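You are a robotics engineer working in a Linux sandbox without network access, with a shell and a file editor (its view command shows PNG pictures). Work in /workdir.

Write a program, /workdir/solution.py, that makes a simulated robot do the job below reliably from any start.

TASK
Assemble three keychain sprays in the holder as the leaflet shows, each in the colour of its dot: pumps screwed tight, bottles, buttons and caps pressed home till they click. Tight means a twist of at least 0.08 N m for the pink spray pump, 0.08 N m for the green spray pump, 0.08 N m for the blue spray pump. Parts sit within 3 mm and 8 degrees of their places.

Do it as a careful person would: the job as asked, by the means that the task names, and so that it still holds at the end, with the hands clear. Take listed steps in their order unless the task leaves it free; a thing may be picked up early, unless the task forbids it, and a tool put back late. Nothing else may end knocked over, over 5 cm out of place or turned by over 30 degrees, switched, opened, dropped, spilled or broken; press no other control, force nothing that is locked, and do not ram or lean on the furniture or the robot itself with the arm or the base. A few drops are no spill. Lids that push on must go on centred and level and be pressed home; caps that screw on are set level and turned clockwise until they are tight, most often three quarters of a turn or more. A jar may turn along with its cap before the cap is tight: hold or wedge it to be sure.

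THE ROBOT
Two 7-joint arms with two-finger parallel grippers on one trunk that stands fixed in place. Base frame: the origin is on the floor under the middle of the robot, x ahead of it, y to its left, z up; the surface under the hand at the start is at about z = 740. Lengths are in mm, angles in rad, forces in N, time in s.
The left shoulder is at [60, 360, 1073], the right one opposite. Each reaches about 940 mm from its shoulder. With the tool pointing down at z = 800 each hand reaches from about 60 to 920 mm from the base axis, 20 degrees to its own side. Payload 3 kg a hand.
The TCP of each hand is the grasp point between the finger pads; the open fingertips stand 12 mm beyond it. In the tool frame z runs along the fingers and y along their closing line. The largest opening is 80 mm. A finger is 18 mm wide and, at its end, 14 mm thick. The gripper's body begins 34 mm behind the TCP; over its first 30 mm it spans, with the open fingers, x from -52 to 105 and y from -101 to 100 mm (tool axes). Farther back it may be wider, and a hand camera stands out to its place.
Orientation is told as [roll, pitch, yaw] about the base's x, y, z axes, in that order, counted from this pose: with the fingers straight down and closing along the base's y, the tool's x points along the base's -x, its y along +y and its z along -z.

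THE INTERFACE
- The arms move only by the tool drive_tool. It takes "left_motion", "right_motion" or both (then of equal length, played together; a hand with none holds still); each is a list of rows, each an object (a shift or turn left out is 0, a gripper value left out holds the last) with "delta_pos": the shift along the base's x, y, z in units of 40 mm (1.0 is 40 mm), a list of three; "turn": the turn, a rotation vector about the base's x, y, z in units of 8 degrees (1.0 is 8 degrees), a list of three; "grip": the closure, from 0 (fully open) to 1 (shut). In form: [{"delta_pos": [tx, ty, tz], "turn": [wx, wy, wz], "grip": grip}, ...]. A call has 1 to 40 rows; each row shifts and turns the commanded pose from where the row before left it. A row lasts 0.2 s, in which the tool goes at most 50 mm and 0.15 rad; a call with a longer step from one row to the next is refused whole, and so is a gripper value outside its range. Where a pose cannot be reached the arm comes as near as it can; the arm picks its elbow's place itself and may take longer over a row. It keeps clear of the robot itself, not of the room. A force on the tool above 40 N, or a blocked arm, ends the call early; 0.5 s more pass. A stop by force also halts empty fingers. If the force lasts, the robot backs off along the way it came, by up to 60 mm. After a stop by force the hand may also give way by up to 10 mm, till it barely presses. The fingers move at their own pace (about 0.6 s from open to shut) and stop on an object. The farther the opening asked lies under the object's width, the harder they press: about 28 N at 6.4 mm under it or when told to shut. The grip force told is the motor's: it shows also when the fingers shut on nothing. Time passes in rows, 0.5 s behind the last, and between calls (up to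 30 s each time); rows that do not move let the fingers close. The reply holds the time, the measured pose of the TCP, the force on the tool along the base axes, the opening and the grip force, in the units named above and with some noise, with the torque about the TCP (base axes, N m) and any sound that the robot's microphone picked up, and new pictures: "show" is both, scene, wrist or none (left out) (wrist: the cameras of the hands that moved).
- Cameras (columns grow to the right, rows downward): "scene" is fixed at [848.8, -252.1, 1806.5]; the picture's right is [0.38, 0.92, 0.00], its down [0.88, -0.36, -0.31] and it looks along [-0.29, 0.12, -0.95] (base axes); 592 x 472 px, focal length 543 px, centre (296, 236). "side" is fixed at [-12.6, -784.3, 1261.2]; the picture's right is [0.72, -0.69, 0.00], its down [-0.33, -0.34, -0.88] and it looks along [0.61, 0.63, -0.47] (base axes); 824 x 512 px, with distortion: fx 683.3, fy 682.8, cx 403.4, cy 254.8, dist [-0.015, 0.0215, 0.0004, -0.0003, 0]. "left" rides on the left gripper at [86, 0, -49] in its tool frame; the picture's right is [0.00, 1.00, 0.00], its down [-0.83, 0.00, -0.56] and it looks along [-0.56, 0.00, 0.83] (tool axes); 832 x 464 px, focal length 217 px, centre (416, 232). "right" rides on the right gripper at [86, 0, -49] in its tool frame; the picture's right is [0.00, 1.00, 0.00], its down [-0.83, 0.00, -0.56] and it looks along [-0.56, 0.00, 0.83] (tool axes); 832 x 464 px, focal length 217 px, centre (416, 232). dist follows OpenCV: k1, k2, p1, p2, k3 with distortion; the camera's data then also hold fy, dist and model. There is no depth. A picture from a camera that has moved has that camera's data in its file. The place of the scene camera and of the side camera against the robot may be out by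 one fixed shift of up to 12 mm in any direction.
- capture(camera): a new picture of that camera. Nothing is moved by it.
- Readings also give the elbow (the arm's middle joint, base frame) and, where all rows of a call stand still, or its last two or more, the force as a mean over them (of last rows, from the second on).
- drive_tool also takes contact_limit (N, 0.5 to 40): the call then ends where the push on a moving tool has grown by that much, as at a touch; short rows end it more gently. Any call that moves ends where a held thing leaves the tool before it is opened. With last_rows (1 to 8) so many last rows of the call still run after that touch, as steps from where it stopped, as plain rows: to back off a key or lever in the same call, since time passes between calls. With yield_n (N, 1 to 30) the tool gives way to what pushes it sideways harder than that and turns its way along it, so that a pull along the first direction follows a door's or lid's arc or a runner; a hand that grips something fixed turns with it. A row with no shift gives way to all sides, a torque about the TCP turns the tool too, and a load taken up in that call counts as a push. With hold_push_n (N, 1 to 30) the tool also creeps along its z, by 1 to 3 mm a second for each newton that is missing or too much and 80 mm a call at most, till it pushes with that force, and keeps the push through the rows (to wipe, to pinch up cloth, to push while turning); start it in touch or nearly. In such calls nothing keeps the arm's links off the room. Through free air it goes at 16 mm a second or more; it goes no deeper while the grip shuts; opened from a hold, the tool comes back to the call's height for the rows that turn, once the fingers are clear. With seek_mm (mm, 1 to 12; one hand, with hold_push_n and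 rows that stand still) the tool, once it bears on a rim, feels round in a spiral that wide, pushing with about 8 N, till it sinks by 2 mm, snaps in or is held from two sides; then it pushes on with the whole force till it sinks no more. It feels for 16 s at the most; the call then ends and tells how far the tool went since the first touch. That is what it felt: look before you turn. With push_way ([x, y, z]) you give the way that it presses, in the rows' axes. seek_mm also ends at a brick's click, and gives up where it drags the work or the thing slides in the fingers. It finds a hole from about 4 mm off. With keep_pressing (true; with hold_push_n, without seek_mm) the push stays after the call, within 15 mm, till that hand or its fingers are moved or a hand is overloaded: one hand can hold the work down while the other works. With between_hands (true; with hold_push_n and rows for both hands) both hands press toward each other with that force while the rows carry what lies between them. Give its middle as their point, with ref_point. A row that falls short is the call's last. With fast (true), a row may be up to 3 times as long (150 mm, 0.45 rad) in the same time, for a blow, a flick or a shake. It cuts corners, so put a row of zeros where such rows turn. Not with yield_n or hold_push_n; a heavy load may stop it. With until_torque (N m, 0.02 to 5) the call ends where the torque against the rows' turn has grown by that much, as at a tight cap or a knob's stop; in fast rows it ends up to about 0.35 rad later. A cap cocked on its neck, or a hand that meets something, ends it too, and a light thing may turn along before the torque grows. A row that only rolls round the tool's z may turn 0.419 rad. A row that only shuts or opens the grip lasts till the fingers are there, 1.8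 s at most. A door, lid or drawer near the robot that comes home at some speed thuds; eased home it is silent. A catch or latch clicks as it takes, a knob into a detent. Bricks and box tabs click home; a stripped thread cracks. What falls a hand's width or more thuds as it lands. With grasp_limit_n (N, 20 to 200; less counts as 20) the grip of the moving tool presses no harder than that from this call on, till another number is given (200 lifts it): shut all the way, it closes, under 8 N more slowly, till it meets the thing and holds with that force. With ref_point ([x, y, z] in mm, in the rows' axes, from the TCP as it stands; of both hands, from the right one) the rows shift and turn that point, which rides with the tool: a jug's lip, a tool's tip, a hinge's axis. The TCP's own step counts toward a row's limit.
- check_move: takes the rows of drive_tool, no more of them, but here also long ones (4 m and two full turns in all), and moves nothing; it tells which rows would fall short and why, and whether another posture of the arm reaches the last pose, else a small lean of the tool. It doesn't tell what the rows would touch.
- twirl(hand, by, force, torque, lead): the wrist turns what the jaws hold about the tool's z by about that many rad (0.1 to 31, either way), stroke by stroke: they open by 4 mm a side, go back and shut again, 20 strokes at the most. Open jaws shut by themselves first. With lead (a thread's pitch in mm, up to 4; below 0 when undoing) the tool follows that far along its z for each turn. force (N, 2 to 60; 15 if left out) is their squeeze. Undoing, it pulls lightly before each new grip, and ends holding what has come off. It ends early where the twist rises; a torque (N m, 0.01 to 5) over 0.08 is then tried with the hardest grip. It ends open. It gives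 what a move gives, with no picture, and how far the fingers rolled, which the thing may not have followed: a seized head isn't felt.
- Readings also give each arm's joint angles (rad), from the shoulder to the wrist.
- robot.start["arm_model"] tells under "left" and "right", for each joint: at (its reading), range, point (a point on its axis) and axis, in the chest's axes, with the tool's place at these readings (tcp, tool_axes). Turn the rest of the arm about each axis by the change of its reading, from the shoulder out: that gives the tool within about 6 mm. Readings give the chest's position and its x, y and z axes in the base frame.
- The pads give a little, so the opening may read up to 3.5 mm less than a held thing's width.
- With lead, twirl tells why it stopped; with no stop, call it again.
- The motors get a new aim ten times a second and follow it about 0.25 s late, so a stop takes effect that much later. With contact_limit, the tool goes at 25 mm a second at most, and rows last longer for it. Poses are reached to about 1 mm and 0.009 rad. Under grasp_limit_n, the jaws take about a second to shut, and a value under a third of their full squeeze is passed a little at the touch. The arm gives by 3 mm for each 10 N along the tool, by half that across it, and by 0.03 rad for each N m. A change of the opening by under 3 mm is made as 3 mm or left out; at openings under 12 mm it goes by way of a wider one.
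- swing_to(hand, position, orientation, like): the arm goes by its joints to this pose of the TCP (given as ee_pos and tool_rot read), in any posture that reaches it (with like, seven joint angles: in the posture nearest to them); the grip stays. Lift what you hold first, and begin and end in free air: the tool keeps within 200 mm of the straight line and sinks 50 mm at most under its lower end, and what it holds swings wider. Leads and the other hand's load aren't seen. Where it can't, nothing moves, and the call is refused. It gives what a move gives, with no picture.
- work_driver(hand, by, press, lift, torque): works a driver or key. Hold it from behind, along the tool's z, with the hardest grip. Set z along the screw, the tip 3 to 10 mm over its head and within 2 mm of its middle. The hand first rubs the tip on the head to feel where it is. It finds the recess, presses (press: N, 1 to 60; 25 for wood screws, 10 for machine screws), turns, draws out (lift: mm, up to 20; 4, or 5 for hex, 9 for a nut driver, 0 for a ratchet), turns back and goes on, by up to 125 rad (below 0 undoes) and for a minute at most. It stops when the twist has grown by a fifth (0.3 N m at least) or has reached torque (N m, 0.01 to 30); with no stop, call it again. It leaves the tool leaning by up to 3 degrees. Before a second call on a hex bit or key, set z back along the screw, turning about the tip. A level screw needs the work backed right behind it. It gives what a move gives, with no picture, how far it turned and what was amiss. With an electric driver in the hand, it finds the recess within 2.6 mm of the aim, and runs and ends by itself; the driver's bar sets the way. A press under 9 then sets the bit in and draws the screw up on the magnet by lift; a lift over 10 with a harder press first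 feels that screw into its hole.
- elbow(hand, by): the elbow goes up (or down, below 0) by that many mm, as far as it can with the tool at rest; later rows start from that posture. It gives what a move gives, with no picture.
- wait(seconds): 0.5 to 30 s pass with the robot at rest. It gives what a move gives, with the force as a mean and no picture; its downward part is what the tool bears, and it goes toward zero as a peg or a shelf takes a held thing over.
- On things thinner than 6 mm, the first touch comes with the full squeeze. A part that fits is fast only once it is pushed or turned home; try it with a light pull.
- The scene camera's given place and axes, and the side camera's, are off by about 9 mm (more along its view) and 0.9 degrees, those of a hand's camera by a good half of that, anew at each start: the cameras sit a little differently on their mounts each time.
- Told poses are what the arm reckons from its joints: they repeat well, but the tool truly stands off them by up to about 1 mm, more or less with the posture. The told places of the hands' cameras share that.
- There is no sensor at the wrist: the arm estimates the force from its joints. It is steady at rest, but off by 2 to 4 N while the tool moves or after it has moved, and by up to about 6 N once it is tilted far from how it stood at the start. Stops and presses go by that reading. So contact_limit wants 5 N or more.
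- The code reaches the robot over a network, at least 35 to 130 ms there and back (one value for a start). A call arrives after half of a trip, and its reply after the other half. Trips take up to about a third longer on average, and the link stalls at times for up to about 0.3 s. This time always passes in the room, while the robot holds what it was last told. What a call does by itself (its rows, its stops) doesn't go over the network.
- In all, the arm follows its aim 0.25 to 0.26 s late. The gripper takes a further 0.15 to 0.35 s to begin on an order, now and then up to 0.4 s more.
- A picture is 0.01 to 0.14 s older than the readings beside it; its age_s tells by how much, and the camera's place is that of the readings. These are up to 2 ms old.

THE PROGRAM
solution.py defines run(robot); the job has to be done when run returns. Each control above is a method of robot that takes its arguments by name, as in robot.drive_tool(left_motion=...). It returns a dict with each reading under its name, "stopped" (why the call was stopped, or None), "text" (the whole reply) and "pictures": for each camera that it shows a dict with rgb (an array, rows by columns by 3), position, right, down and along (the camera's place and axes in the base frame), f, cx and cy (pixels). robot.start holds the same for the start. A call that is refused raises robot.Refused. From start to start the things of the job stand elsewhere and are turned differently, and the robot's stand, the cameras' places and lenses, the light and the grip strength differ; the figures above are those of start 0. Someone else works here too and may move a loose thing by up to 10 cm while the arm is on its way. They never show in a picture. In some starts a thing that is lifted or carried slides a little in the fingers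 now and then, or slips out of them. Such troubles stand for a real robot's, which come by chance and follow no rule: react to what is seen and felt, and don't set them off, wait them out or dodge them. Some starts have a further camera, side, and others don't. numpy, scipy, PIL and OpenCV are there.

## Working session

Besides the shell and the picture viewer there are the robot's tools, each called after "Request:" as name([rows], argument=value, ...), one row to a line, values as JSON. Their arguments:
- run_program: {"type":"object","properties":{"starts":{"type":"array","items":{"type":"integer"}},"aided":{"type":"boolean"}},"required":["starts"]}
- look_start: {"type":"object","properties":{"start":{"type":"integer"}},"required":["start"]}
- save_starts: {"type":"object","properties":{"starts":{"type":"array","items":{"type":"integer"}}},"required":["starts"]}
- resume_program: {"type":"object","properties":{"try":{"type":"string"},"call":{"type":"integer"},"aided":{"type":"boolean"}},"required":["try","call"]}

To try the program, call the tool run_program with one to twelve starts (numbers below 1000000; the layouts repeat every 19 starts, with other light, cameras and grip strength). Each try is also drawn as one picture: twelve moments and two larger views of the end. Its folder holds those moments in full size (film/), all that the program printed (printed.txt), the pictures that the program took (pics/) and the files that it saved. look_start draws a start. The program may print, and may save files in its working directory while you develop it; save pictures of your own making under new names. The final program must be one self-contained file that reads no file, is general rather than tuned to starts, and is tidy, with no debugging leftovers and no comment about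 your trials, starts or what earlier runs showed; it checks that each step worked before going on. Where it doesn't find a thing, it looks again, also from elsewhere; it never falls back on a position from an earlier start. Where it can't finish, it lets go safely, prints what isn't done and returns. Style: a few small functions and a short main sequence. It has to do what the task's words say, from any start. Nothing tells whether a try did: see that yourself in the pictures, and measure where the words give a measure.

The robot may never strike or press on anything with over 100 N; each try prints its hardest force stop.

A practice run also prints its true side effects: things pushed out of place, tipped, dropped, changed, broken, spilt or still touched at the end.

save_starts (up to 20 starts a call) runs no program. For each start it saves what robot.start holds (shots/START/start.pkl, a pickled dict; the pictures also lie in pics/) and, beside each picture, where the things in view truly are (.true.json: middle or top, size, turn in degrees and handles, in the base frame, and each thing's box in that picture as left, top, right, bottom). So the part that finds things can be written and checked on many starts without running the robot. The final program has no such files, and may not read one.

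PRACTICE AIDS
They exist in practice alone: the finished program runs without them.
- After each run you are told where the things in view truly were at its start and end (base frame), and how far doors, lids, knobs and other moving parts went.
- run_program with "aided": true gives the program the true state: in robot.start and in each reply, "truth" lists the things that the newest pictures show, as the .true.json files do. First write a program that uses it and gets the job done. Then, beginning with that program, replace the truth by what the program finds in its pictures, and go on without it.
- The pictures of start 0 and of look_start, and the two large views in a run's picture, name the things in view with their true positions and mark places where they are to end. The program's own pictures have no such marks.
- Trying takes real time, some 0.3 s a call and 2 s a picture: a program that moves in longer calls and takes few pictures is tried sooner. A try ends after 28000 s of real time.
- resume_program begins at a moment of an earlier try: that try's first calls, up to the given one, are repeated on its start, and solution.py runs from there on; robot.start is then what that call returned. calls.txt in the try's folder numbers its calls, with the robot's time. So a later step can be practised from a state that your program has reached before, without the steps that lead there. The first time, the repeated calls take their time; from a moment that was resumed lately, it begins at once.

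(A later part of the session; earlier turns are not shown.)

```bash
cd /workdir && cat src/h_work.py
```

```text
# ------------------------------------------------------------------ handling a part

def clear_of_floor(arm):
    """Where the fingertips are very low, feel for the floor and keep just over it, so that they do not rub on it."""
    if room([arm.tool], arm.width, arm.bench.floor, 2) < 2:
        arm.line(shift(z=-8) @ arm.tool, 10, contact_limit=6)
        arm.line(shift(z=1) @ arm.tool)


def close_in(arm, goal):
    """Bring the open hand round a part, gently, and give up if it meets something on the way."""
    arm.line(goal @ shift(z=-APPROACH + 12))
    if not arm.creep(goal):
        raise Trouble(f'the {arm.name} hand met something')
    clear_of_floor(arm)


def bring_out(arm, way):
    """Carry the part just taken into the open; if it catches on something or the arm falls short, put it back."""
    way, part = [arm.tool] + way, arm.part
    arm.line(way[1], 70)
    for done, T in enumerate(way[2:], 2):
        if not arm.creep(T):
            for back in way[:done][::-1]:
                arm.creep(back)
            arm.let_go()
            raise Trouble(f'the {part} could not be brought out')


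def take(arm, part, grasp, views):
    """Pick the part up, after a last look from just over it."""
    bench = arm.bench
    bench.other(arm).park()
    arm.grip(grasp.opening)
    arm.swing(part.pose @ grasp.reach @ shift(z=-APPROACH))
    view = arm.look()
    if not is_there(bench, part, [view]):
        raise Trouble(f'the {part} has been moved')
    settle(bench, part, views + [view])
    tool = part.pose @ grasp.reach
    way = way_out(arm, part, tool, grasp)
    close_in(arm, tool)
    width = TUBE if grasp.use == 'pass' and part.kind is PUMP else part.kind.width
    x, _, z = apply(inv(tool), arm.tool[:3, 3])
    arm.pinch(part, grasp.hold @ shift(x, 0, z), *((0, grasp.opening - 5) if grasp.use == 'move' else (width, width)))
    bring_out(arm, way or [tool @ shift(z=-14), tool @ shift(z=-APPROACH)])


def hand_over(giver):
    """Pass the held part to the other hand, which takes it from its top."""
    part, taker = giver.part, giver.bench.other(giver)
    for _ in range(3):
        place = meeting(giver, part, giver.hold)
        if place is None:
            raise Trouble(f'there is no room to pass the {part} on')
        give, hold = place
        giver.swing(give)
        taker.grip(part.kind.width + 10)
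        taker.swing(give @ inv(giver.hold) @ hold @ shift(z=-APPROACH - 10))
        if measure_hold(giver, [giver.look(), taker.look()]) < 5:
            break
        taker.park()
    hold = (meeting(giver, part, giver.hold) or place)[1]
    goal = giver.tool @ inv(giver.hold) @ hold
    close_in(taker, goal)
    taker.pinch(part, hold @ shift(z=(inv(goal) @ taker.tool)[2, 3]), part.kind.width, part.kind.width)
    giver.let_go()
    for arm in giver, taker:
        arm.line(arm.tool @ shift(z=-APPROACH))
    giver.park()
    return taker


def handy(bench, part, where):
    """Whether the part, lying so, could be taken squarely when its turn comes and the stacks have grown."""
    poses = [other.pose for other in bench.parts]
    for other in bench.parts:
        if KINDS.index(other.kind) <= KINDS.index(part.kind):
            other.pose = where if other is part else bench.seat(other)
    possible = any(plans(bench, part, [grasp for grasp in square_options(bench, part) if grasp.cost < 5]))
    for other, T in zip(bench.parts, poses):
        other.pose = T
    return possible


def free_places(arm):
    """Poses in which the held part could rest on the mat, the roomiest first."""
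    bench, kind = arm.bench, arm.part.kind
    spots = apply(bench.origin, np.mgrid[-130:50:15, -360:361:15, -19:-18].reshape(3, -1).T)
    tall = bench.screens + [s for part in bench.parts for s in moved(bench.seat(part), part.kind.solids)]
    merit = (np.minimum(distance(spots + (0, 0, 10), bench.things()), 70) + 0.4 * np.minimum(distance(spots, tall), 110)
             - 0.04 * np.abs(spots[:, 1] - arm.side * 170))
    attitudes = [resting(kind, T @ inv(arm.hold)) for T in (arm.tool, DOWN)] + [spin(y=45) @ DOWN @ inv(arm.hold)]
    for attitude in attitudes:
        attitude[:3, 3] = 0
        points, left = apply(attitude, skin(kind.solids, 3)), merit.copy()
        lifted = shift(*-(points.min(0) + points.max(0))[:2] / 2, -points[:, 2].min()) @ attitude
        for _ in range(6 * ((attitude @ arm.hold)[2, 2] < -0.55)):
            spot = spots[np.argmax(left)]
            left[norm(spots - spot, axis=1) < 50] = -np.inf
            poses = shift(*spot) @ spin(z=np.arange(0, 360, 30)) @ lifted
            yield from sorted(poses, key=lambda T: arm.bother(T @ arm.hold) - 0.5 * T[0, 2])


def has_room(arm, where, margin):
    """Whether the held part can be lowered straight to a pose, and the hand then be drawn back."""
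    way, things, opening = shift(z=np.arange(4, 60, 11)) @ where, arm.bench.things(), min(arm.width + 12, 80)
    return (gap_to(apply(way, skin(arm.part.kind.solids, 5)), things).min() > margin and
            room(way @ arm.hold, opening, things) > 0.6 * margin and
            can_reach(arm, arm.part, way[0] @ arm.hold, opening))


def over_free_place(arm):
    """Bring the held part over a free spot, if possible one from which it can be taken well; return its pose there."""
    def places(margin):
        return islice((T for T in free_places(arm) if has_room(arm, T, margin)), 16)

    roomy = list(places(12))
    for where in chain((T for T in roomy if handy(arm.bench, arm.part, T)), roomy, places(4)):
        with suppress(NoWay):
            arm.swing(shift(z=55) @ where @ arm.hold)
            return where
    raise Trouble(f'there is no room to put the {arm.part} down')


def set_down(arm):
    goal = over_free_place(arm) @ arm.hold
    arm.line(shift(z=20) @ goal)
    lower(arm, goal, 1.5)
    where = arm.tool @ inv(arm.hold)
    clear_of_floor(arm)
    arm.part.pose = where
    arm.let_go()
    arm.line(arm.tool @ shift(z=-APPROACH))


def pick(bench, part, squarely=True):
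    """Measure the part and take it, or else a neighbour that is in the way: the arm, and what its grasp is good for."""
    arm = bench.nearest_arms(part)[0]
    views = inspect(arm, part)
    for options in [square_options] * (squarely and orient(arm, part, views)) + [loose_options]:
        for taker, grasp in islice(plans(bench, part, options(bench, part)), 8):
            with suppress(NoWay):
                take(taker, part, grasp, views)
                return taker, grasp.use
    loose = [other for other in bench.parts if other is not part and not other.fitted and other.pose is not None]
    if not (squarely and loose):
        raise Trouble(f'there is no way to take the {part}')
    return pick(bench, min(loose, key=lambda other: distance(part.pose[None, :3, 3], other.solids())[0]), False)


def fetch(bench, part):
    """Get the part into a hand that holds it from its top, and return that arm."""
    for _ in range(5):
        arm, use = pick(bench, part)
        if use != 'move':
            return hand_over(arm) if use == 'pass' else arm
        set_down(arm)
    raise Trouble(f'the {part} could not be brought upright')


# ------------------------------------------------------------------ fitting a part

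TORQUE = 0.14       # N m, well over what counts as tight
PITCH, THREAD = 3, 6
TUBE_ENTERS = 30    # a pump that stops higher over its seat has not got its tube into the bottle


def lower(arm, goal, beyond=5):
    """Lower the hand till it touches, and tell how far over the goal it then is."""
    if (arm.tool - goal)[2, 3] < 14 or not arm.line(shift(z=12) @ goal, 15, contact_limit=6):
        arm.line(shift(z=-beyond) @ goal, 10, contact_limit=6)
    return (arm.tool - goal)[2, 3]


def push(arm, force):
    arm.drive([{}] * 6, hold_push_n=force, push_way=[0, 0, -1])


def press(arm, clicks, forces):
    """Push down harder and harder till there has been a click, and tell whether there has."""
    for force in forces:
        if arm.bench.clicks == clicks:
            push(arm, force)
    return arm.bench.clicks > clicks


def feel_in(arm, goal, rise):
    """Lower the part onto its seat and press it; on a rim, feel round, then try a little aside. Tell if it is on."""
    kind, clicks = arm.part.kind, arm.bench.clicks

    def height():
        return (arm.tool - goal)[2, 3]

    def on_rim():
        return height() > kind.rim and arm.bench.clicks == clicks

    for x, y in ((0, 0), (1.7, 0), (-1.7, 0), (0, 1.7), (0, -1.7), (3.4, 0), (-3.4, 0)):
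        aim = shift(*goal[:2, :2] @ (x, y)) @ goal
        if x or y:
            clear = 4 + max(height(), kind.rim + 2, rise * (height() > TUBE_ENTERS))
            arm.line(shift(z=clear - height()) @ arm.tool, 30)
            arm.line(shift(z=clear) @ aim, 30)
        if lower(arm, aim) < TUBE_ENTERS and on_rim() and not (x or y):
            push(arm, 8)
            if on_rim():
                arm.drive([{}] * 3, hold_push_n=8, seek_mm=4)
        if not on_rim() and (press(arm, clicks, kind.pushes) or kind not in (BUTTON, CAP)):
            return True
    return False


def put_on(arm):
    """Bring the held part over its stack, see how it sits in the fingers, and tell whether it then goes on."""
    bench, part = arm.bench, arm.part
    stack = [s for other in bench.under(part) for s in other.solids()]
    rise = hull(bench.screens[0], *stack)[:, 2].max() - hull(*moved(bench.seat(part), part.kind.solids))[:, 2].min()

    def goal():
        seat = best_seat(arm, part, arm.hold)
        if seat is None:
            raise Trouble(f'the {part} cannot be brought to its seat')
        return seat @ arm.hold

    arm.swing(shift(z=rise + 35) @ goal())
    for _ in range(2):
        view = arm.look()
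        measure_hold(arm, [view] + (side_views(arm) if part.kind in (BOTTLE, PUMP) else []))
        track_holder(bench, [view])
        arm.swing(shift(z=rise + 12) @ (aim := goal()))
        if feel_in(arm, aim, rise):
            return True
        arm.line(shift(z=rise + 35) @ aim, 60)
    return False


def press_with_fingertips(arm, part):
    """Press the top of a stack, and tell whether it has clicked or is right down."""
    top = hull(*part.solids())[:, 2].max()
    goal, clicks = shift(*part.pose[:2, 3], top + 12) @ spin(z=heading(-arm.tool[:3, 0])) @ DOWN, arm.bench.clicks
    arm.grip(0)
    arm.line(shift(z=15) @ goal)
    lower(arm, goal)
    home = press(arm, clicks, (12, *BOTTLE.pushes)) or (arm.tool - goal)[2, 3] < 1
    arm.line(shift(z=45) @ goal)
    return home


def peel_off(arm, part):
    """A bottle's wall may cling to an open pad, which would lift it; rolling the hand both ways frees it."""
    here = shift(z=2) @ arm.tool
    for roll in (15, 18, 20):
        if not clings(arm, part):
            break
        arm.follow([arm.reading('joint angles')], here)
        for turn in (roll, -roll, 0):
            arm.line(here @ spin(z=turn))


def screw_tight(arm, part):
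    """Grip the pump anew, upright, and turn it till it is tight and down its thread; if it won't go, undo it again."""
    goal = shift(*part.pose[:2, 3], part.pose[2, 3] + part.kind.tips + 12) @ spin(z=heading(-arm.tool[:3, 0])) @ DOWN
    arm.line(shift(z=THREAD) @ goal, 30)
    reply = arm.call('twirl', hand=arm.name, by=31, force=20, torque=TORQUE, lead=PITCH)
    if 'twist' in (reply['stopped'] or '') and reply['fingers rolled'] > 1.6 * np.pi * THREAD / PITCH:
        return True
    arm.call('twirl', hand=arm.name, by=-16, force=30, lead=-PITCH)
    arm.grip(part.kind.width + 12)
    return False


def check_seat(arm, part):
    view = arm.look()
    track_holder(arm.bench, [view])
    part.pose = arm.bench.seat(part)
    if not is_there(arm.bench, part, [view]):
        raise Trouble(f'the {part} is not on its seat')


def bearing(arm, part):
    """How far from the dot a seated collar's ring or button's nozzle points; a quarter turn if it is hidden."""
    view = arm.look()
    if part.kind is COLLAR:
        return key_ring(part, view)
    turn, seen = nozzle(arm.bench, part, view)
    return turn if seen else 90


def turn_to_dot(arm, part):
    """Turn a seated collar or button to the dot; going a little too far and back leaves the stack straight."""
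    def tool(turn=0, height=0):
        return part.pose @ from_top(part.kind.tips + height, 180 + turn)

    arm.grip(part.kind.width + 12)
    arm.swing(tool(height=50))
    for _ in range(8):
        arm.line(tool(height=20))
        turn = bearing(arm, part)
        if abs(turn) < 4:
            break
        close_in(arm, tool(turn / 2))
        arm.grip(0)
        arm.line(tool(-turn / 2 - 2 * np.sign(turn)))
        arm.line(tool(-turn / 2))
        arm.let_go()
    else:
        print(f'Not done: the {part} was not seen to point at its dot')
    arm.line(tool(height=50))


def turn_over(arm):
    """Take the held part to be upside down, and let the other hand take it by its lower end."""
    arm.hold = spin(x=180) @ arm.hold
    return hand_over(arm)


def fit_part(arm):
    """Put the held part on its stack and make it fast; press again while a click is missing or has been undone."""
    bench, part, clicks = arm.bench, arm.part, arm.bench.clicks
    if not (put_on(arm) or part.kind is CAP and put_on(arm := turn_over(arm))):
        raise Trouble(f'the {part} does not go on')
    arm.let_go()
    part.pose = bench.seat(part)
    if part.kind is BOTTLE:
        peel_off(arm, part)
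    part.fast = screw_tight(arm, part) if part.kind is PUMP else bench.clicks > clicks
    arm.line(shift(z=50) @ arm.tool)
    earlier_clicks = sum(bool(other.fitted and other.kind.pushes) for other in bench.parts)
    if part.kind.pushes and bench.clicks - bench.pops <= earlier_clicks:
        part.fast |= press_with_fingertips(arm, part)
    if not part.fast and (part.kind.pushes or part.kind is PUMP):
        raise Trouble(f'the {part} is not fast')
    check_seat(arm, part)
    if part.kind.faces_dot:
        turn_to_dot(arm, part)
    elif part.kind is PUMP:     # the screwing may have turned the collar
        turn_to_dot(arm, bench.under(part)[-1])
    part.fitted = True


# ------------------------------------------------------------------ the job

def back_off(arm):
    """Free the hand: draw it back along its fingers, put down what it holds, and park it."""
    if arm.part is None and arm.width < 12:
        arm.grip(14)
    if room([arm.tool], arm.width, arm.bench.obstacles(arm), 30) < 30:
        arm.line(arm.tool @ shift(z=-APPROACH - 15), 60)
    if arm.part:
        set_down(arm)
    arm.park()


def next_step(bench):
    """Clear one part out of a corner that the stacks would shut, or else fit the next one."""
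    loose = [part for part in bench.parts if not part.fitted]
    due = [part for part in loose if part.kind is loose[0].kind and part.pose is not None]
    if not due:
        raise Trouble(f'the {loose[0]} was not found')
    for part in loose:
        if part.pose is not None and part.chances:
            part.chances -= 1
            if not handy(bench, part, part.pose):
                set_down(pick(bench, part, squarely=False)[0])
            part.chances = 0
    part = next((part for part in due if any(plans(bench, part, square_options(bench, part)))), due[0])
    fit_part(fetch(bench, part))


def attempt(bench, step, *arguments):
    try:
        step(*arguments)
    except (Trouble, bench.robot.Refused, ValueError) as trouble:
        print(f'Trouble: {trouble}')


def assemble(bench):
    survey(bench)
    for _ in range(2 * len(bench.parts)):
        if not all(part.fitted for part in bench.parts):
            next_step(bench)


def run(robot):
    bench = Bench(robot)
    for _ in range(20):
        if not any(arm.part for arm in bench.arms):
            attempt(bench, assemble, bench)
        for arm in sorted(bench.arms, key=lambda arm: arm.part is not None):
            attempt(bench, back_off, arm)
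        if all(part.fitted for part in bench.parts):
            return
    print('Not done:', ', '.join(str(part) for part in bench.parts if not part.fitted))
```

```bash
cd /workdir && cp -r src src_027 && cat src/*.py > solution.py && python -c "import ast;ast.parse(open('solution.py').read())" && wc -l solution.py && cat src/a_geom.py src/b_model.py src/c_view.py
```

```text
1774 solution.py
"""Assemble three keychain sprays in their holder.

The hand cameras find the holder and the parts. Each part is picked with a grasp that is
checked against a model of the bench, turned upright (by way of the other hand if it lies),
and fitted by touch. Lengths are in mm, angles in degrees unless a name says otherwise.
"""
from collections import namedtuple
from contextlib import suppress
from copy import copy
from dataclasses import dataclass
from functools import cache
from itertools import chain, islice, pairwise, permutations, product
from operator import itemgetter

import cv2
import numpy as np
from scipy import ndimage
from scipy.optimize import least_squares
from scipy.spatial.transform import Rotation

# ------------------------------------------------------------------ geometry

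Solid = namedtuple('Solid', 'pose half radius')     # a box with its four upright edges rounded
inv, norm, first = np.linalg.inv, np.linalg.norm, itemgetter(0)


def pose(place=(0, 0, 0), turn=(0, 0, 0)):
    """A 4 x 4 pose from a place and a rotation vector, or many from many."""
    T = np.tile(np.eye(4), np.broadcast(place, turn).shape[:-1] + (1, 1))
    T[..., :3, :3], T[..., :3, 3] = Rotation.from_rotvec(np.radians(turn)).as_matrix(), place
    return T


def shift(x=0, y=0, z=0):
    return pose(np.stack(np.broadcast_arrays(x, y, z), -1))


def spin(x=0, y=0, z=0):
    return pose(turn=np.stack(np.broadcast_arrays(x, y, z), -1))


def apply(T, points):
    return np.asarray(points) @ T[..., :3, :3].swapaxes(-1, -2) + (T[:3, 3] if T.ndim == 2 else T[:, None, :3, 3])


def turn_between(A, B):
    """The rotation vector, in base axes, that turns pose A as pose B is turned."""
    return np.degrees(Rotation.from_matrix(B[:3, :3] @ A[:3, :3].T).as_rotvec())


def angle(a, b):
    return np.degrees(np.arccos(np.clip(np.dot(a, b) / norm(a) / norm(b), -1, 1)))


def heading(way):
    return np.degrees(np.arctan2(way[1], way[0]))


def box(x, y, z, radius=0):
    spans = np.array([x, y, z], float)
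    return Solid(pose(spans.mean(1)), np.ptp(spans, axis=1) / 2, radius)


def post(diameter, z, x=0, y=0):
    r = diameter / 2
    return box((x - r, x + r), (y - r, y + r), z, r)


def moved(T, solids):
    return [s._replace(pose=T @ s.pose) for s in solids]


def distance(points, solids):
    """The distance of each point from the nearest solid, below zero inside it."""
    nearest = np.full(points.shape[:-1], np.inf)
    for T, half, radius in solids:
        x, y, z = np.moveaxis(np.abs((points - T[:3, 3]) @ T[:3, :3]) - (half - (radius, radius, 0)), -1, 0)
        side = np.sqrt(np.maximum(x, 0) ** 2 + np.maximum(y, 0) ** 2) + np.minimum(np.maximum(x, y), 0) - radius
        gap = np.sqrt(np.maximum(side, 0) ** 2 + np.maximum(z, 0) ** 2) + np.minimum(np.maximum(side, z), 0)
        nearest = np.minimum(nearest, gap)
    return nearest


def gap_to(points, solids, within=30):
    """The least distance of a cloud of points, or of each of many, from the solids; told only up to a limit."""
    gaps = np.full(points.shape[:-1], float(within))
    flat, nearest = np.ascontiguousarray(points.reshape(-1, 3).T), gaps.reshape(-1)
    low, high = flat.min(1), flat.max(1)
    for solid in solids:
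        middle, reach = solid.pose[:3, 3], np.abs(solid.pose[:3, :3]) @ solid.half + within
        if (middle - reach < high).all() and (middle + reach > low).all():
            near = np.flatnonzero((np.abs(flat - middle[:, None]) < reach[:, None]).all(0))
            nearest[near] = np.minimum(nearest[near], distance(flat.T[near], [solid]))
    return gaps.min(-1)


def corners(solid):
    """Points round both ends of a solid."""
    T, half, radius = solid
    a = np.radians(np.linspace(0, 90, 7 if radius else 1))
    quarter = half[:2] - radius + radius * np.c_[np.cos(a), np.sin(a)]
    ring = np.concatenate([quarter * signs for signs in product((-1, 1), repeat=2)])
    return apply(T, np.concatenate([np.c_[ring, np.full(len(ring), z)] for z in (-half[2], half[2])]))


def skin(solids, step):
    """Points about a step apart all over the solids."""
    clouds = []
    for T, half, radius in solids:
        grid = np.stack(np.meshgrid(*[np.linspace(-h, h, int(2 * h / step) + 2) for h in half]), -1).reshape(-1, 3)
        grid = grid[(np.abs(grid) > half - 1e-6).any(1)]
        core = np.clip(grid[:, :2], radius - half[:2], half[:2] - radius)
        out = grid[:, :2] - core
        grid[:, :2] = core + out * np.minimum(1, radius / (norm(out, axis=1, keepdims=True) + 1e-9))
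        clouds.append(apply(T, grid))
    return np.concatenate(clouds)


def in_the_way(points, eye, solids, margin=1.0):
    """For each solid and each point, whether the point lies behind the solid, seen from the eye."""
    if not solids:
        return np.zeros((0, len(points)), bool)
    T, half, radius = map(np.array, zip(*solids))
    start = (eye - T[:, None, :3, 3]) @ T[:, :3, :3]
    ray = (points - eye) @ T[:, :3, :3] + 1e-9
    reach = (half + margin - np.outer(radius, (0.1, 0.1, 0)))[:, None] * np.sign(ray)
    enter, leave = ((-reach - start) / ray).max(2), ((reach - start) / ray).min(2)
    return (enter < leave) & (leave > 0) & (enter < 0.985)


# ------------------------------------------------------------------ the bench, the parts, the hand

COLOURS = ('pink', 'green', 'blue')
HOLDER_TOP = 767
DOT_PITCH, DOT_SIZE, DOT_TO_POCKET = 80, 12, 33
TUBE = 3.3      # the width of a pump's tube

# The furniture, counted from the middle of the holder's top.
TABLE = box((-231, 516), (-548, 586), (-70, -27))
MAT = box((-165, 122), (-400, 401), (-27, -19))
WALL = box((-1000, 1000), (586, 700), (-800, 1200))
HOLDER = box((-43, 32), (-125, 125), (-19, 0))
RACK = [box((68.5, 98.5), (-380, -170), (42, 52.5)),
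        box((68.5, 98.5), (-380, -370), (-19, 52)), box((68.5, 98.5), (-180, -170), (-19, 52))]
LEAFLET = moved(pose((146, 0, -27), (0, 30.4, 0)), [box((0, 40), (-209, 211), (0, 308))])
CLUTTER = [box((236, 480), (304, 520), (-27, 45), 15), box((255, 460), (320, 510), (45, 100), 40),    # a bin
           box((228, 420), (-460, -276), (-27, 15)),                                                # shirts
           box((45, 700), (-1300, -550), (-800, 135))]                                              # a cabinet
POSTS = [post(d, (-19, top), -86, y) for y in (205, 275, 345) for d, top in ((20, -8), (12, -2))]


def hull(*solids):
    return np.concatenate([corners(solid) for solid in solids])


@dataclass(eq=False)
class Kind:
    """A kind of part. When it is fitted, its z points up and its x at the dot."""
    name: str
    solids: list
    shapes: list        # its coloured pieces, as they show in pictures
    seat: float         # its height over the holder when it is fitted
    rim: float          # from this high over its seat it has landed on a rim
    tips: float         # how far down its z the fingertips reach when they fit it
    split: float = 0    # how far up its z the fingers reach that pass it to the other hand
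    mouth: tuple = ()   # a cup's open end: its place along z, and the radii of its hole and of its lip
    blur: float = 0.5   # how softly its colour ends at its outline
    squeeze: float = 200    # the hardest grip that it gets (N)
    pushes: tuple = ()      # the forces with which it is pressed, in turn, till it clicks (N)
    square: bool = False
    faces_dot: bool = False

    @property
    def width(self):
        return 2 * self.solids[0].half[1]


BUMPER = Kind('bumper', [box((-20, 20), (-20, 20), (-11, 11), 9)],
              [hull(box((-19.5, 19.5), (-19.5, 19.5), (-10.5, 10.5), 10))],
              seat=2, rim=3.6, tips=2, mouth=(11, 14, 18.7), square=True)
BOTTLE = Kind('bottle', [box((-17, 17), (-17, 17), (-32, 30), 6), post(14, (30, 51))],
              [hull(box((-16.3, 16.3), (-16.3, 16.3), (-31.3, 24.5), 7), post(18, (30, 32))),
               hull(post(13.5, (30, 50.5)))],
              seat=25.5, rim=9, tips=7, split=-12, blur=1.2, squeeze=22, pushes=(18, 24, 30), square=True)
COLLAR = Kind('collar', [post(26, (-2.5, 2.5)), box((10, 21), (-3.5, 3.5), (-2, 2)), post(22, (-1.5, 1.5), 28)],
              [hull(post(26, (-2.5, 2.5))), hull(box((10, 21), (-3, 3), (-1.5, 1.5)))],
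              seat=63, rim=6, tips=-3, faces_dot=True)
PUMP = Kind('pump', [post(24, (-8, 8)), post(18, (8, 14)), post(4, (14, 21)),
                     post(7, (-15, -8)), post(TUBE, (-71, -15))],
            [hull(post(24, (-7.5, 7.5))), hull(post(17.5, (8, 14)))], seat=73, rim=9, tips=-4, split=-23)
BUTTON = Kind('button', [post(13, (-6.5, 6.5))], [hull(post(13, (-6.5, 5.5)), post(11.5, (5.5, 6.5)))],
              seat=94, rim=3.5, tips=-4, mouth=(-6.5, 1.5, 4.7), pushes=(12, 15), faces_dot=True)
CAP = Kind('cap', [post(22, (-12, 12))], [hull(post(21.5, (-12, 10)), post(18, (10, 12)))],
           seat=93, rim=4, tips=-2, mouth=(-12, 7, 10), blur=0.8, pushes=(12, 17))
KINDS = (BUMPER, BOTTLE, COLLAR, PUMP, BUTTON, CAP)

PALM = [box((-19, 19), (-102, 102), (-110, -34), 10), box((-27, 27), (-60, 60), (-110, -60), 20),
        box((-52, -19), (-16, 16), (-81, -44.5)),
        *moved(pose((88.5, 0, -64), (0, -34, 0)), [box((-12.5, 12.5), (-13, 13), (-13.5, 13.5))]),   # the camera
        *moved(pose((54, 0, -83), (0, -21, 0)), [box((-28, 28), (-7, 7), (-6, 6))]),                 # and its stalk
        post(90, (-260, -105)), box((-25, 25), (0, 90), (-155, -115))]
OPEN_PADS = [box((-9, 9), (40, 49.4), (-3.9, 12)), box((-9, 9), (-49.4, -40), (-3.9, 12))]
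RESTING_ARM = box((-70, 330), (-125, 125), (-420, 35))
DOWN = spin(y=180)                                  # the tool points down, its camera toward the robot


def fingers(opening):
    w = opening / 2
    one = [box((-9, 9), (w, w + 14), (-5, 12)), box((-9, 9), (w + 2, w + 20), (-14, -5)),
           box((-10, 10), (w + 4, w + 26), (-34, -14))]
    return one + moved(spin(z=180), one)


PALM_SKIN = np.concatenate([skin(PALM[:5], 8), skin(PALM[5:], 16)])
ROUGH_PALM, ROUGH_FINGERS = skin(PALM[:5], 14), skin(fingers(0.01), 9)


# ------------------------------------------------------------------ pictures

# For each colour: its way in the plane of log(red/green), log(blue/green), and how far out it begins.
HUES = {'pink': ((0.97, 0.24), 0.18), 'green': ((-0.88, -0.47), 0.15), 'blue': ((-0.65, 0.76), 0.135)}
# For each colour: weights of red, green and blue that give nothing on the mat and the table.
TINTS = {'pink': (1, -1.45, 0.45), 'green': (-1, 1.45, -0.45), 'blue': (-1, 0, 1)}


def camera_pose(picture):
    T = shift(*picture['position'])
    T[:3, :3] = Rotation.from_matrix(np.c_[picture['right'], picture['down'], picture['along']]).as_matrix()
    return T


class View:
    """A picture with its camera's pose, its colours labelled, and the hand that shows in it."""

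    def __init__(self, picture, white=None):
        self.rgb, self.f = np.ascontiguousarray(picture['rgb']), picture['f']
        self.centre = np.array([picture['cx'], picture['cy']]) - 0.5
        self.camera = self.told = camera_pose(picture)
        self.tool, self.hand = None, []
        logs = np.log(cv2.GaussianBlur(self.rgb.astype(np.float32), (0, 0), 0.7) + 4)
        chroma = logs[..., ::2] - logs[..., 1:2]
        if white is None:
            white = np.median(chroma[::4, ::4][logs[::4, ::4, 1] >= np.median(logs[::4, ::4, 1])], axis=0)
        self.white, self.gain = white, np.exp([-white[0], 0, -white[1]])
        chroma -= white
        self.labels = np.full(chroma.shape[:2], -1, np.int8)
        for colour, ((a, b), least) in HUES.items():
            out, aside = chroma @ np.float32([a, b]), chroma @ np.float32([-b, a])
            self.labels[(out > least) & (np.abs(aside) < 0.45 * out + 0.03)] = COLOURS.index(colour)
        self.labels[[0, -1]] = self.labels[:, [0, -1]] = -1

    @property
    def eye(self):
        return self.camera[:3, 3]

    def project(self, points, camera=None):
        q = apply(inv(self.camera if camera is None else camera), points)
        return q[..., :2] / np.maximum(q[..., 2:], 1) * self.f + self.centre

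    def on_level(self, pixel, z):
        ray = self.camera[:3, :3] @ np.r_[(pixel - self.centre) / self.f, 1]
        return self.eye + ray * (z - self.eye[2]) / ray[2]

    def inside(self, pixels, margin=3):
        return ((pixels > margin) & (pixels < np.array(self.rgb.shape[1::-1]) - 1 - margin)).all(-1)

    def sees(self, points, solids=()):
        return self.inside(self.project(points)) & ~in_the_way(points, self.eye, self.hand + list(solids)).any(0)

    def labels_at(self, pixels):
        at = np.int_(np.clip(pixels + 0.5, 0, np.array(self.labels.shape[::-1]) - 1))
        return self.labels[at[..., 1], at[..., 0]]

    def richness(self, points, colour):
        """How strongly the colour shows at an array of points."""
        logs = np.log(self.sample(self.project(points)) + 2)
        return (logs[..., ::2] - logs[..., 1:2]) @ HUES[colour][0]

    def sample(self, pixels):
        """The balanced colours at an array of pixels."""
        flat = np.float32(pixels).reshape(-1, *pixels.shape[-2:])
        return cv2.remap(self.rgb, flat, None, cv2.INTER_LINEAR).reshape(*pixels.shape[:-1], 3) * self.gain


def dot_spots(view, colour):
    """The middles of the dot-sized patches of a colour, taken to lie at the holder's height."""
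    _, _, stats, centres = cv2.connectedComponentsWithStats(np.uint8(view.labels == COLOURS.index(colour)))
    spots = []
    for area, pixel in zip(stats[1:, 4], centres[1:]):
        place, right, down = [view.on_level(pixel + d, HOLDER_TOP) for d in ((0, 0), (1, 0), (0, 1))]
        size = np.sqrt(area * norm(np.cross(right - place, down - place)) * 4 / np.pi)
        if area > 5 and 0.6 < size / DOT_SIZE < 1.45 and norm(place[:2]) < 1000:
            spots.append(place)
    return spots


def dot_row(view):
    """The holder's pose and its colours from right to left, if the view shows its three dots."""
    rows = []
    for row in product(*[dot_spots(view, colour) for colour in COLOURS]):
        a, b, c = sorted(row, key=lambda place: place[1])
        error = max(abs(norm(a - c) / 2 - DOT_PITCH) / 3, norm((a + c) / 2 - b))
        if error < 2.5 and angle(c - a, (0, 1, 0)) < 20:
            order = [COLOURS[i] for i in np.argsort(np.array(row)[:, 1])]
            rows.append((error, pose(b, (0, 0, heading(c - a) - 90)) @ shift(x=DOT_TO_POCKET), order))
    return min(rows, key=first)[1:] if rows else None


def dot_pixel(view, colour, expected, within, solids=()):
    """Where the middle of a dot lies in the picture, or None if the dot is not wholly in view."""
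    place = min(dot_spots(view, colour), key=lambda spot: norm(spot - expected), default=None)
    if place is None or norm(place - expected) > within:
        return None
    offsets = np.stack(np.meshgrid(*[np.arange(-11, 11.5, 0.5)] * 2, [0]), -1)[:, :, 0]
    out = norm(offsets, axis=-1)
    for _ in range(2):
        tint = view.sample(view.project(place + offsets)) @ TINTS[colour]
        inner, outer = np.median(tint[out < 3.5]), np.median(tint[out > 8.5])
        weight = np.clip(((tint - outer) / max(inner - outer, 1) - 0.2) / 0.6, 0, 1) * (out < 9.5) + 1e-9
        place = place + np.tensordot(weight, offsets) / weight.sum()
    size = np.sqrt(weight.sum() / np.pi)
    if abs(size / DOT_SIZE - 1) < 0.15 and view.sees(place + 0.7 * offsets[::11, ::11].reshape(-1, 3), solids).all():
        return view.project(place)


def shape_middle(pixels):
    moments = cv2.moments(cv2.convexHull(np.float32(pixels)))
    return np.array([moments['m10'], moments['m01']]) / moments['m00']


def pad_pixel(views, pad):
    """Where the middle of a black finger pad lies in the pictures."""
    u, v = np.int_(views[0].project(apply(views[0].tool, pad.pose[:3, 3])))
    grey = np.median([view.rgb[v - 50:v + 50, u - 45:u + 45].mean(-1) for view in views], axis=0)
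    black = np.median(grey[45:55, 40:50])
    patches, _ = ndimage.label(ndimage.binary_opening(grey < black + 0.25 * (np.median(grey) - black), iterations=2))
    rows, columns = np.nonzero(patches == np.median(patches[45:55, 40:50]))
    return np.array([columns.mean() + u - 45, rows.mean() + v - 50])


def calibrate(views, holder, dots):
    """How a hand camera sits on its mount and where its arm finds the holder, from the dots and the open pads."""
    def unpack(x):
        return pose(x[:3], x[3:6]), holder @ pose(x[6:9], (0, 0, x[9]))

    def errors(x):
        fix, found = unpack(x)
        misses = [view.project(apply(found, dots[colour]), view.told @ fix) - pixel for view, colour, pixel in seen]
        for pad, pixel in pads:
            outline = views[0].project(apply(views[0].tool, corners(pad)), views[0].told @ fix)
            misses.append(shape_middle(outline) - pixel)
        return np.r_[np.ravel(misses), x * (0.03, 0.03, 0.02, 0.3, 0.3, 0.3, 0, 0, 0.2, 0)]

    x, pads = np.zeros(10), []
    for within in (35, 6):
        seen = [(view, colour, dot_pixel(view, colour, apply(unpack(x)[1], dots[colour]), within))
                for view in views for colour in COLOURS]
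        seen = [entry for entry in seen if entry[2] is not None]
        if len(seen) < 7:
            return None
        result = least_squares(lambda dx: errors(x + dx - 1), np.ones(10), loss='soft_l1', f_scale=0.3, diff_step=0.01)
        x = x + result.x - 1
        for view in views:
            view.camera = view.told @ unpack(x)[0]
        pads = [(pad, pad_pixel(views, pad)) for pad in OPEN_PADS]
    return unpack(x)
```

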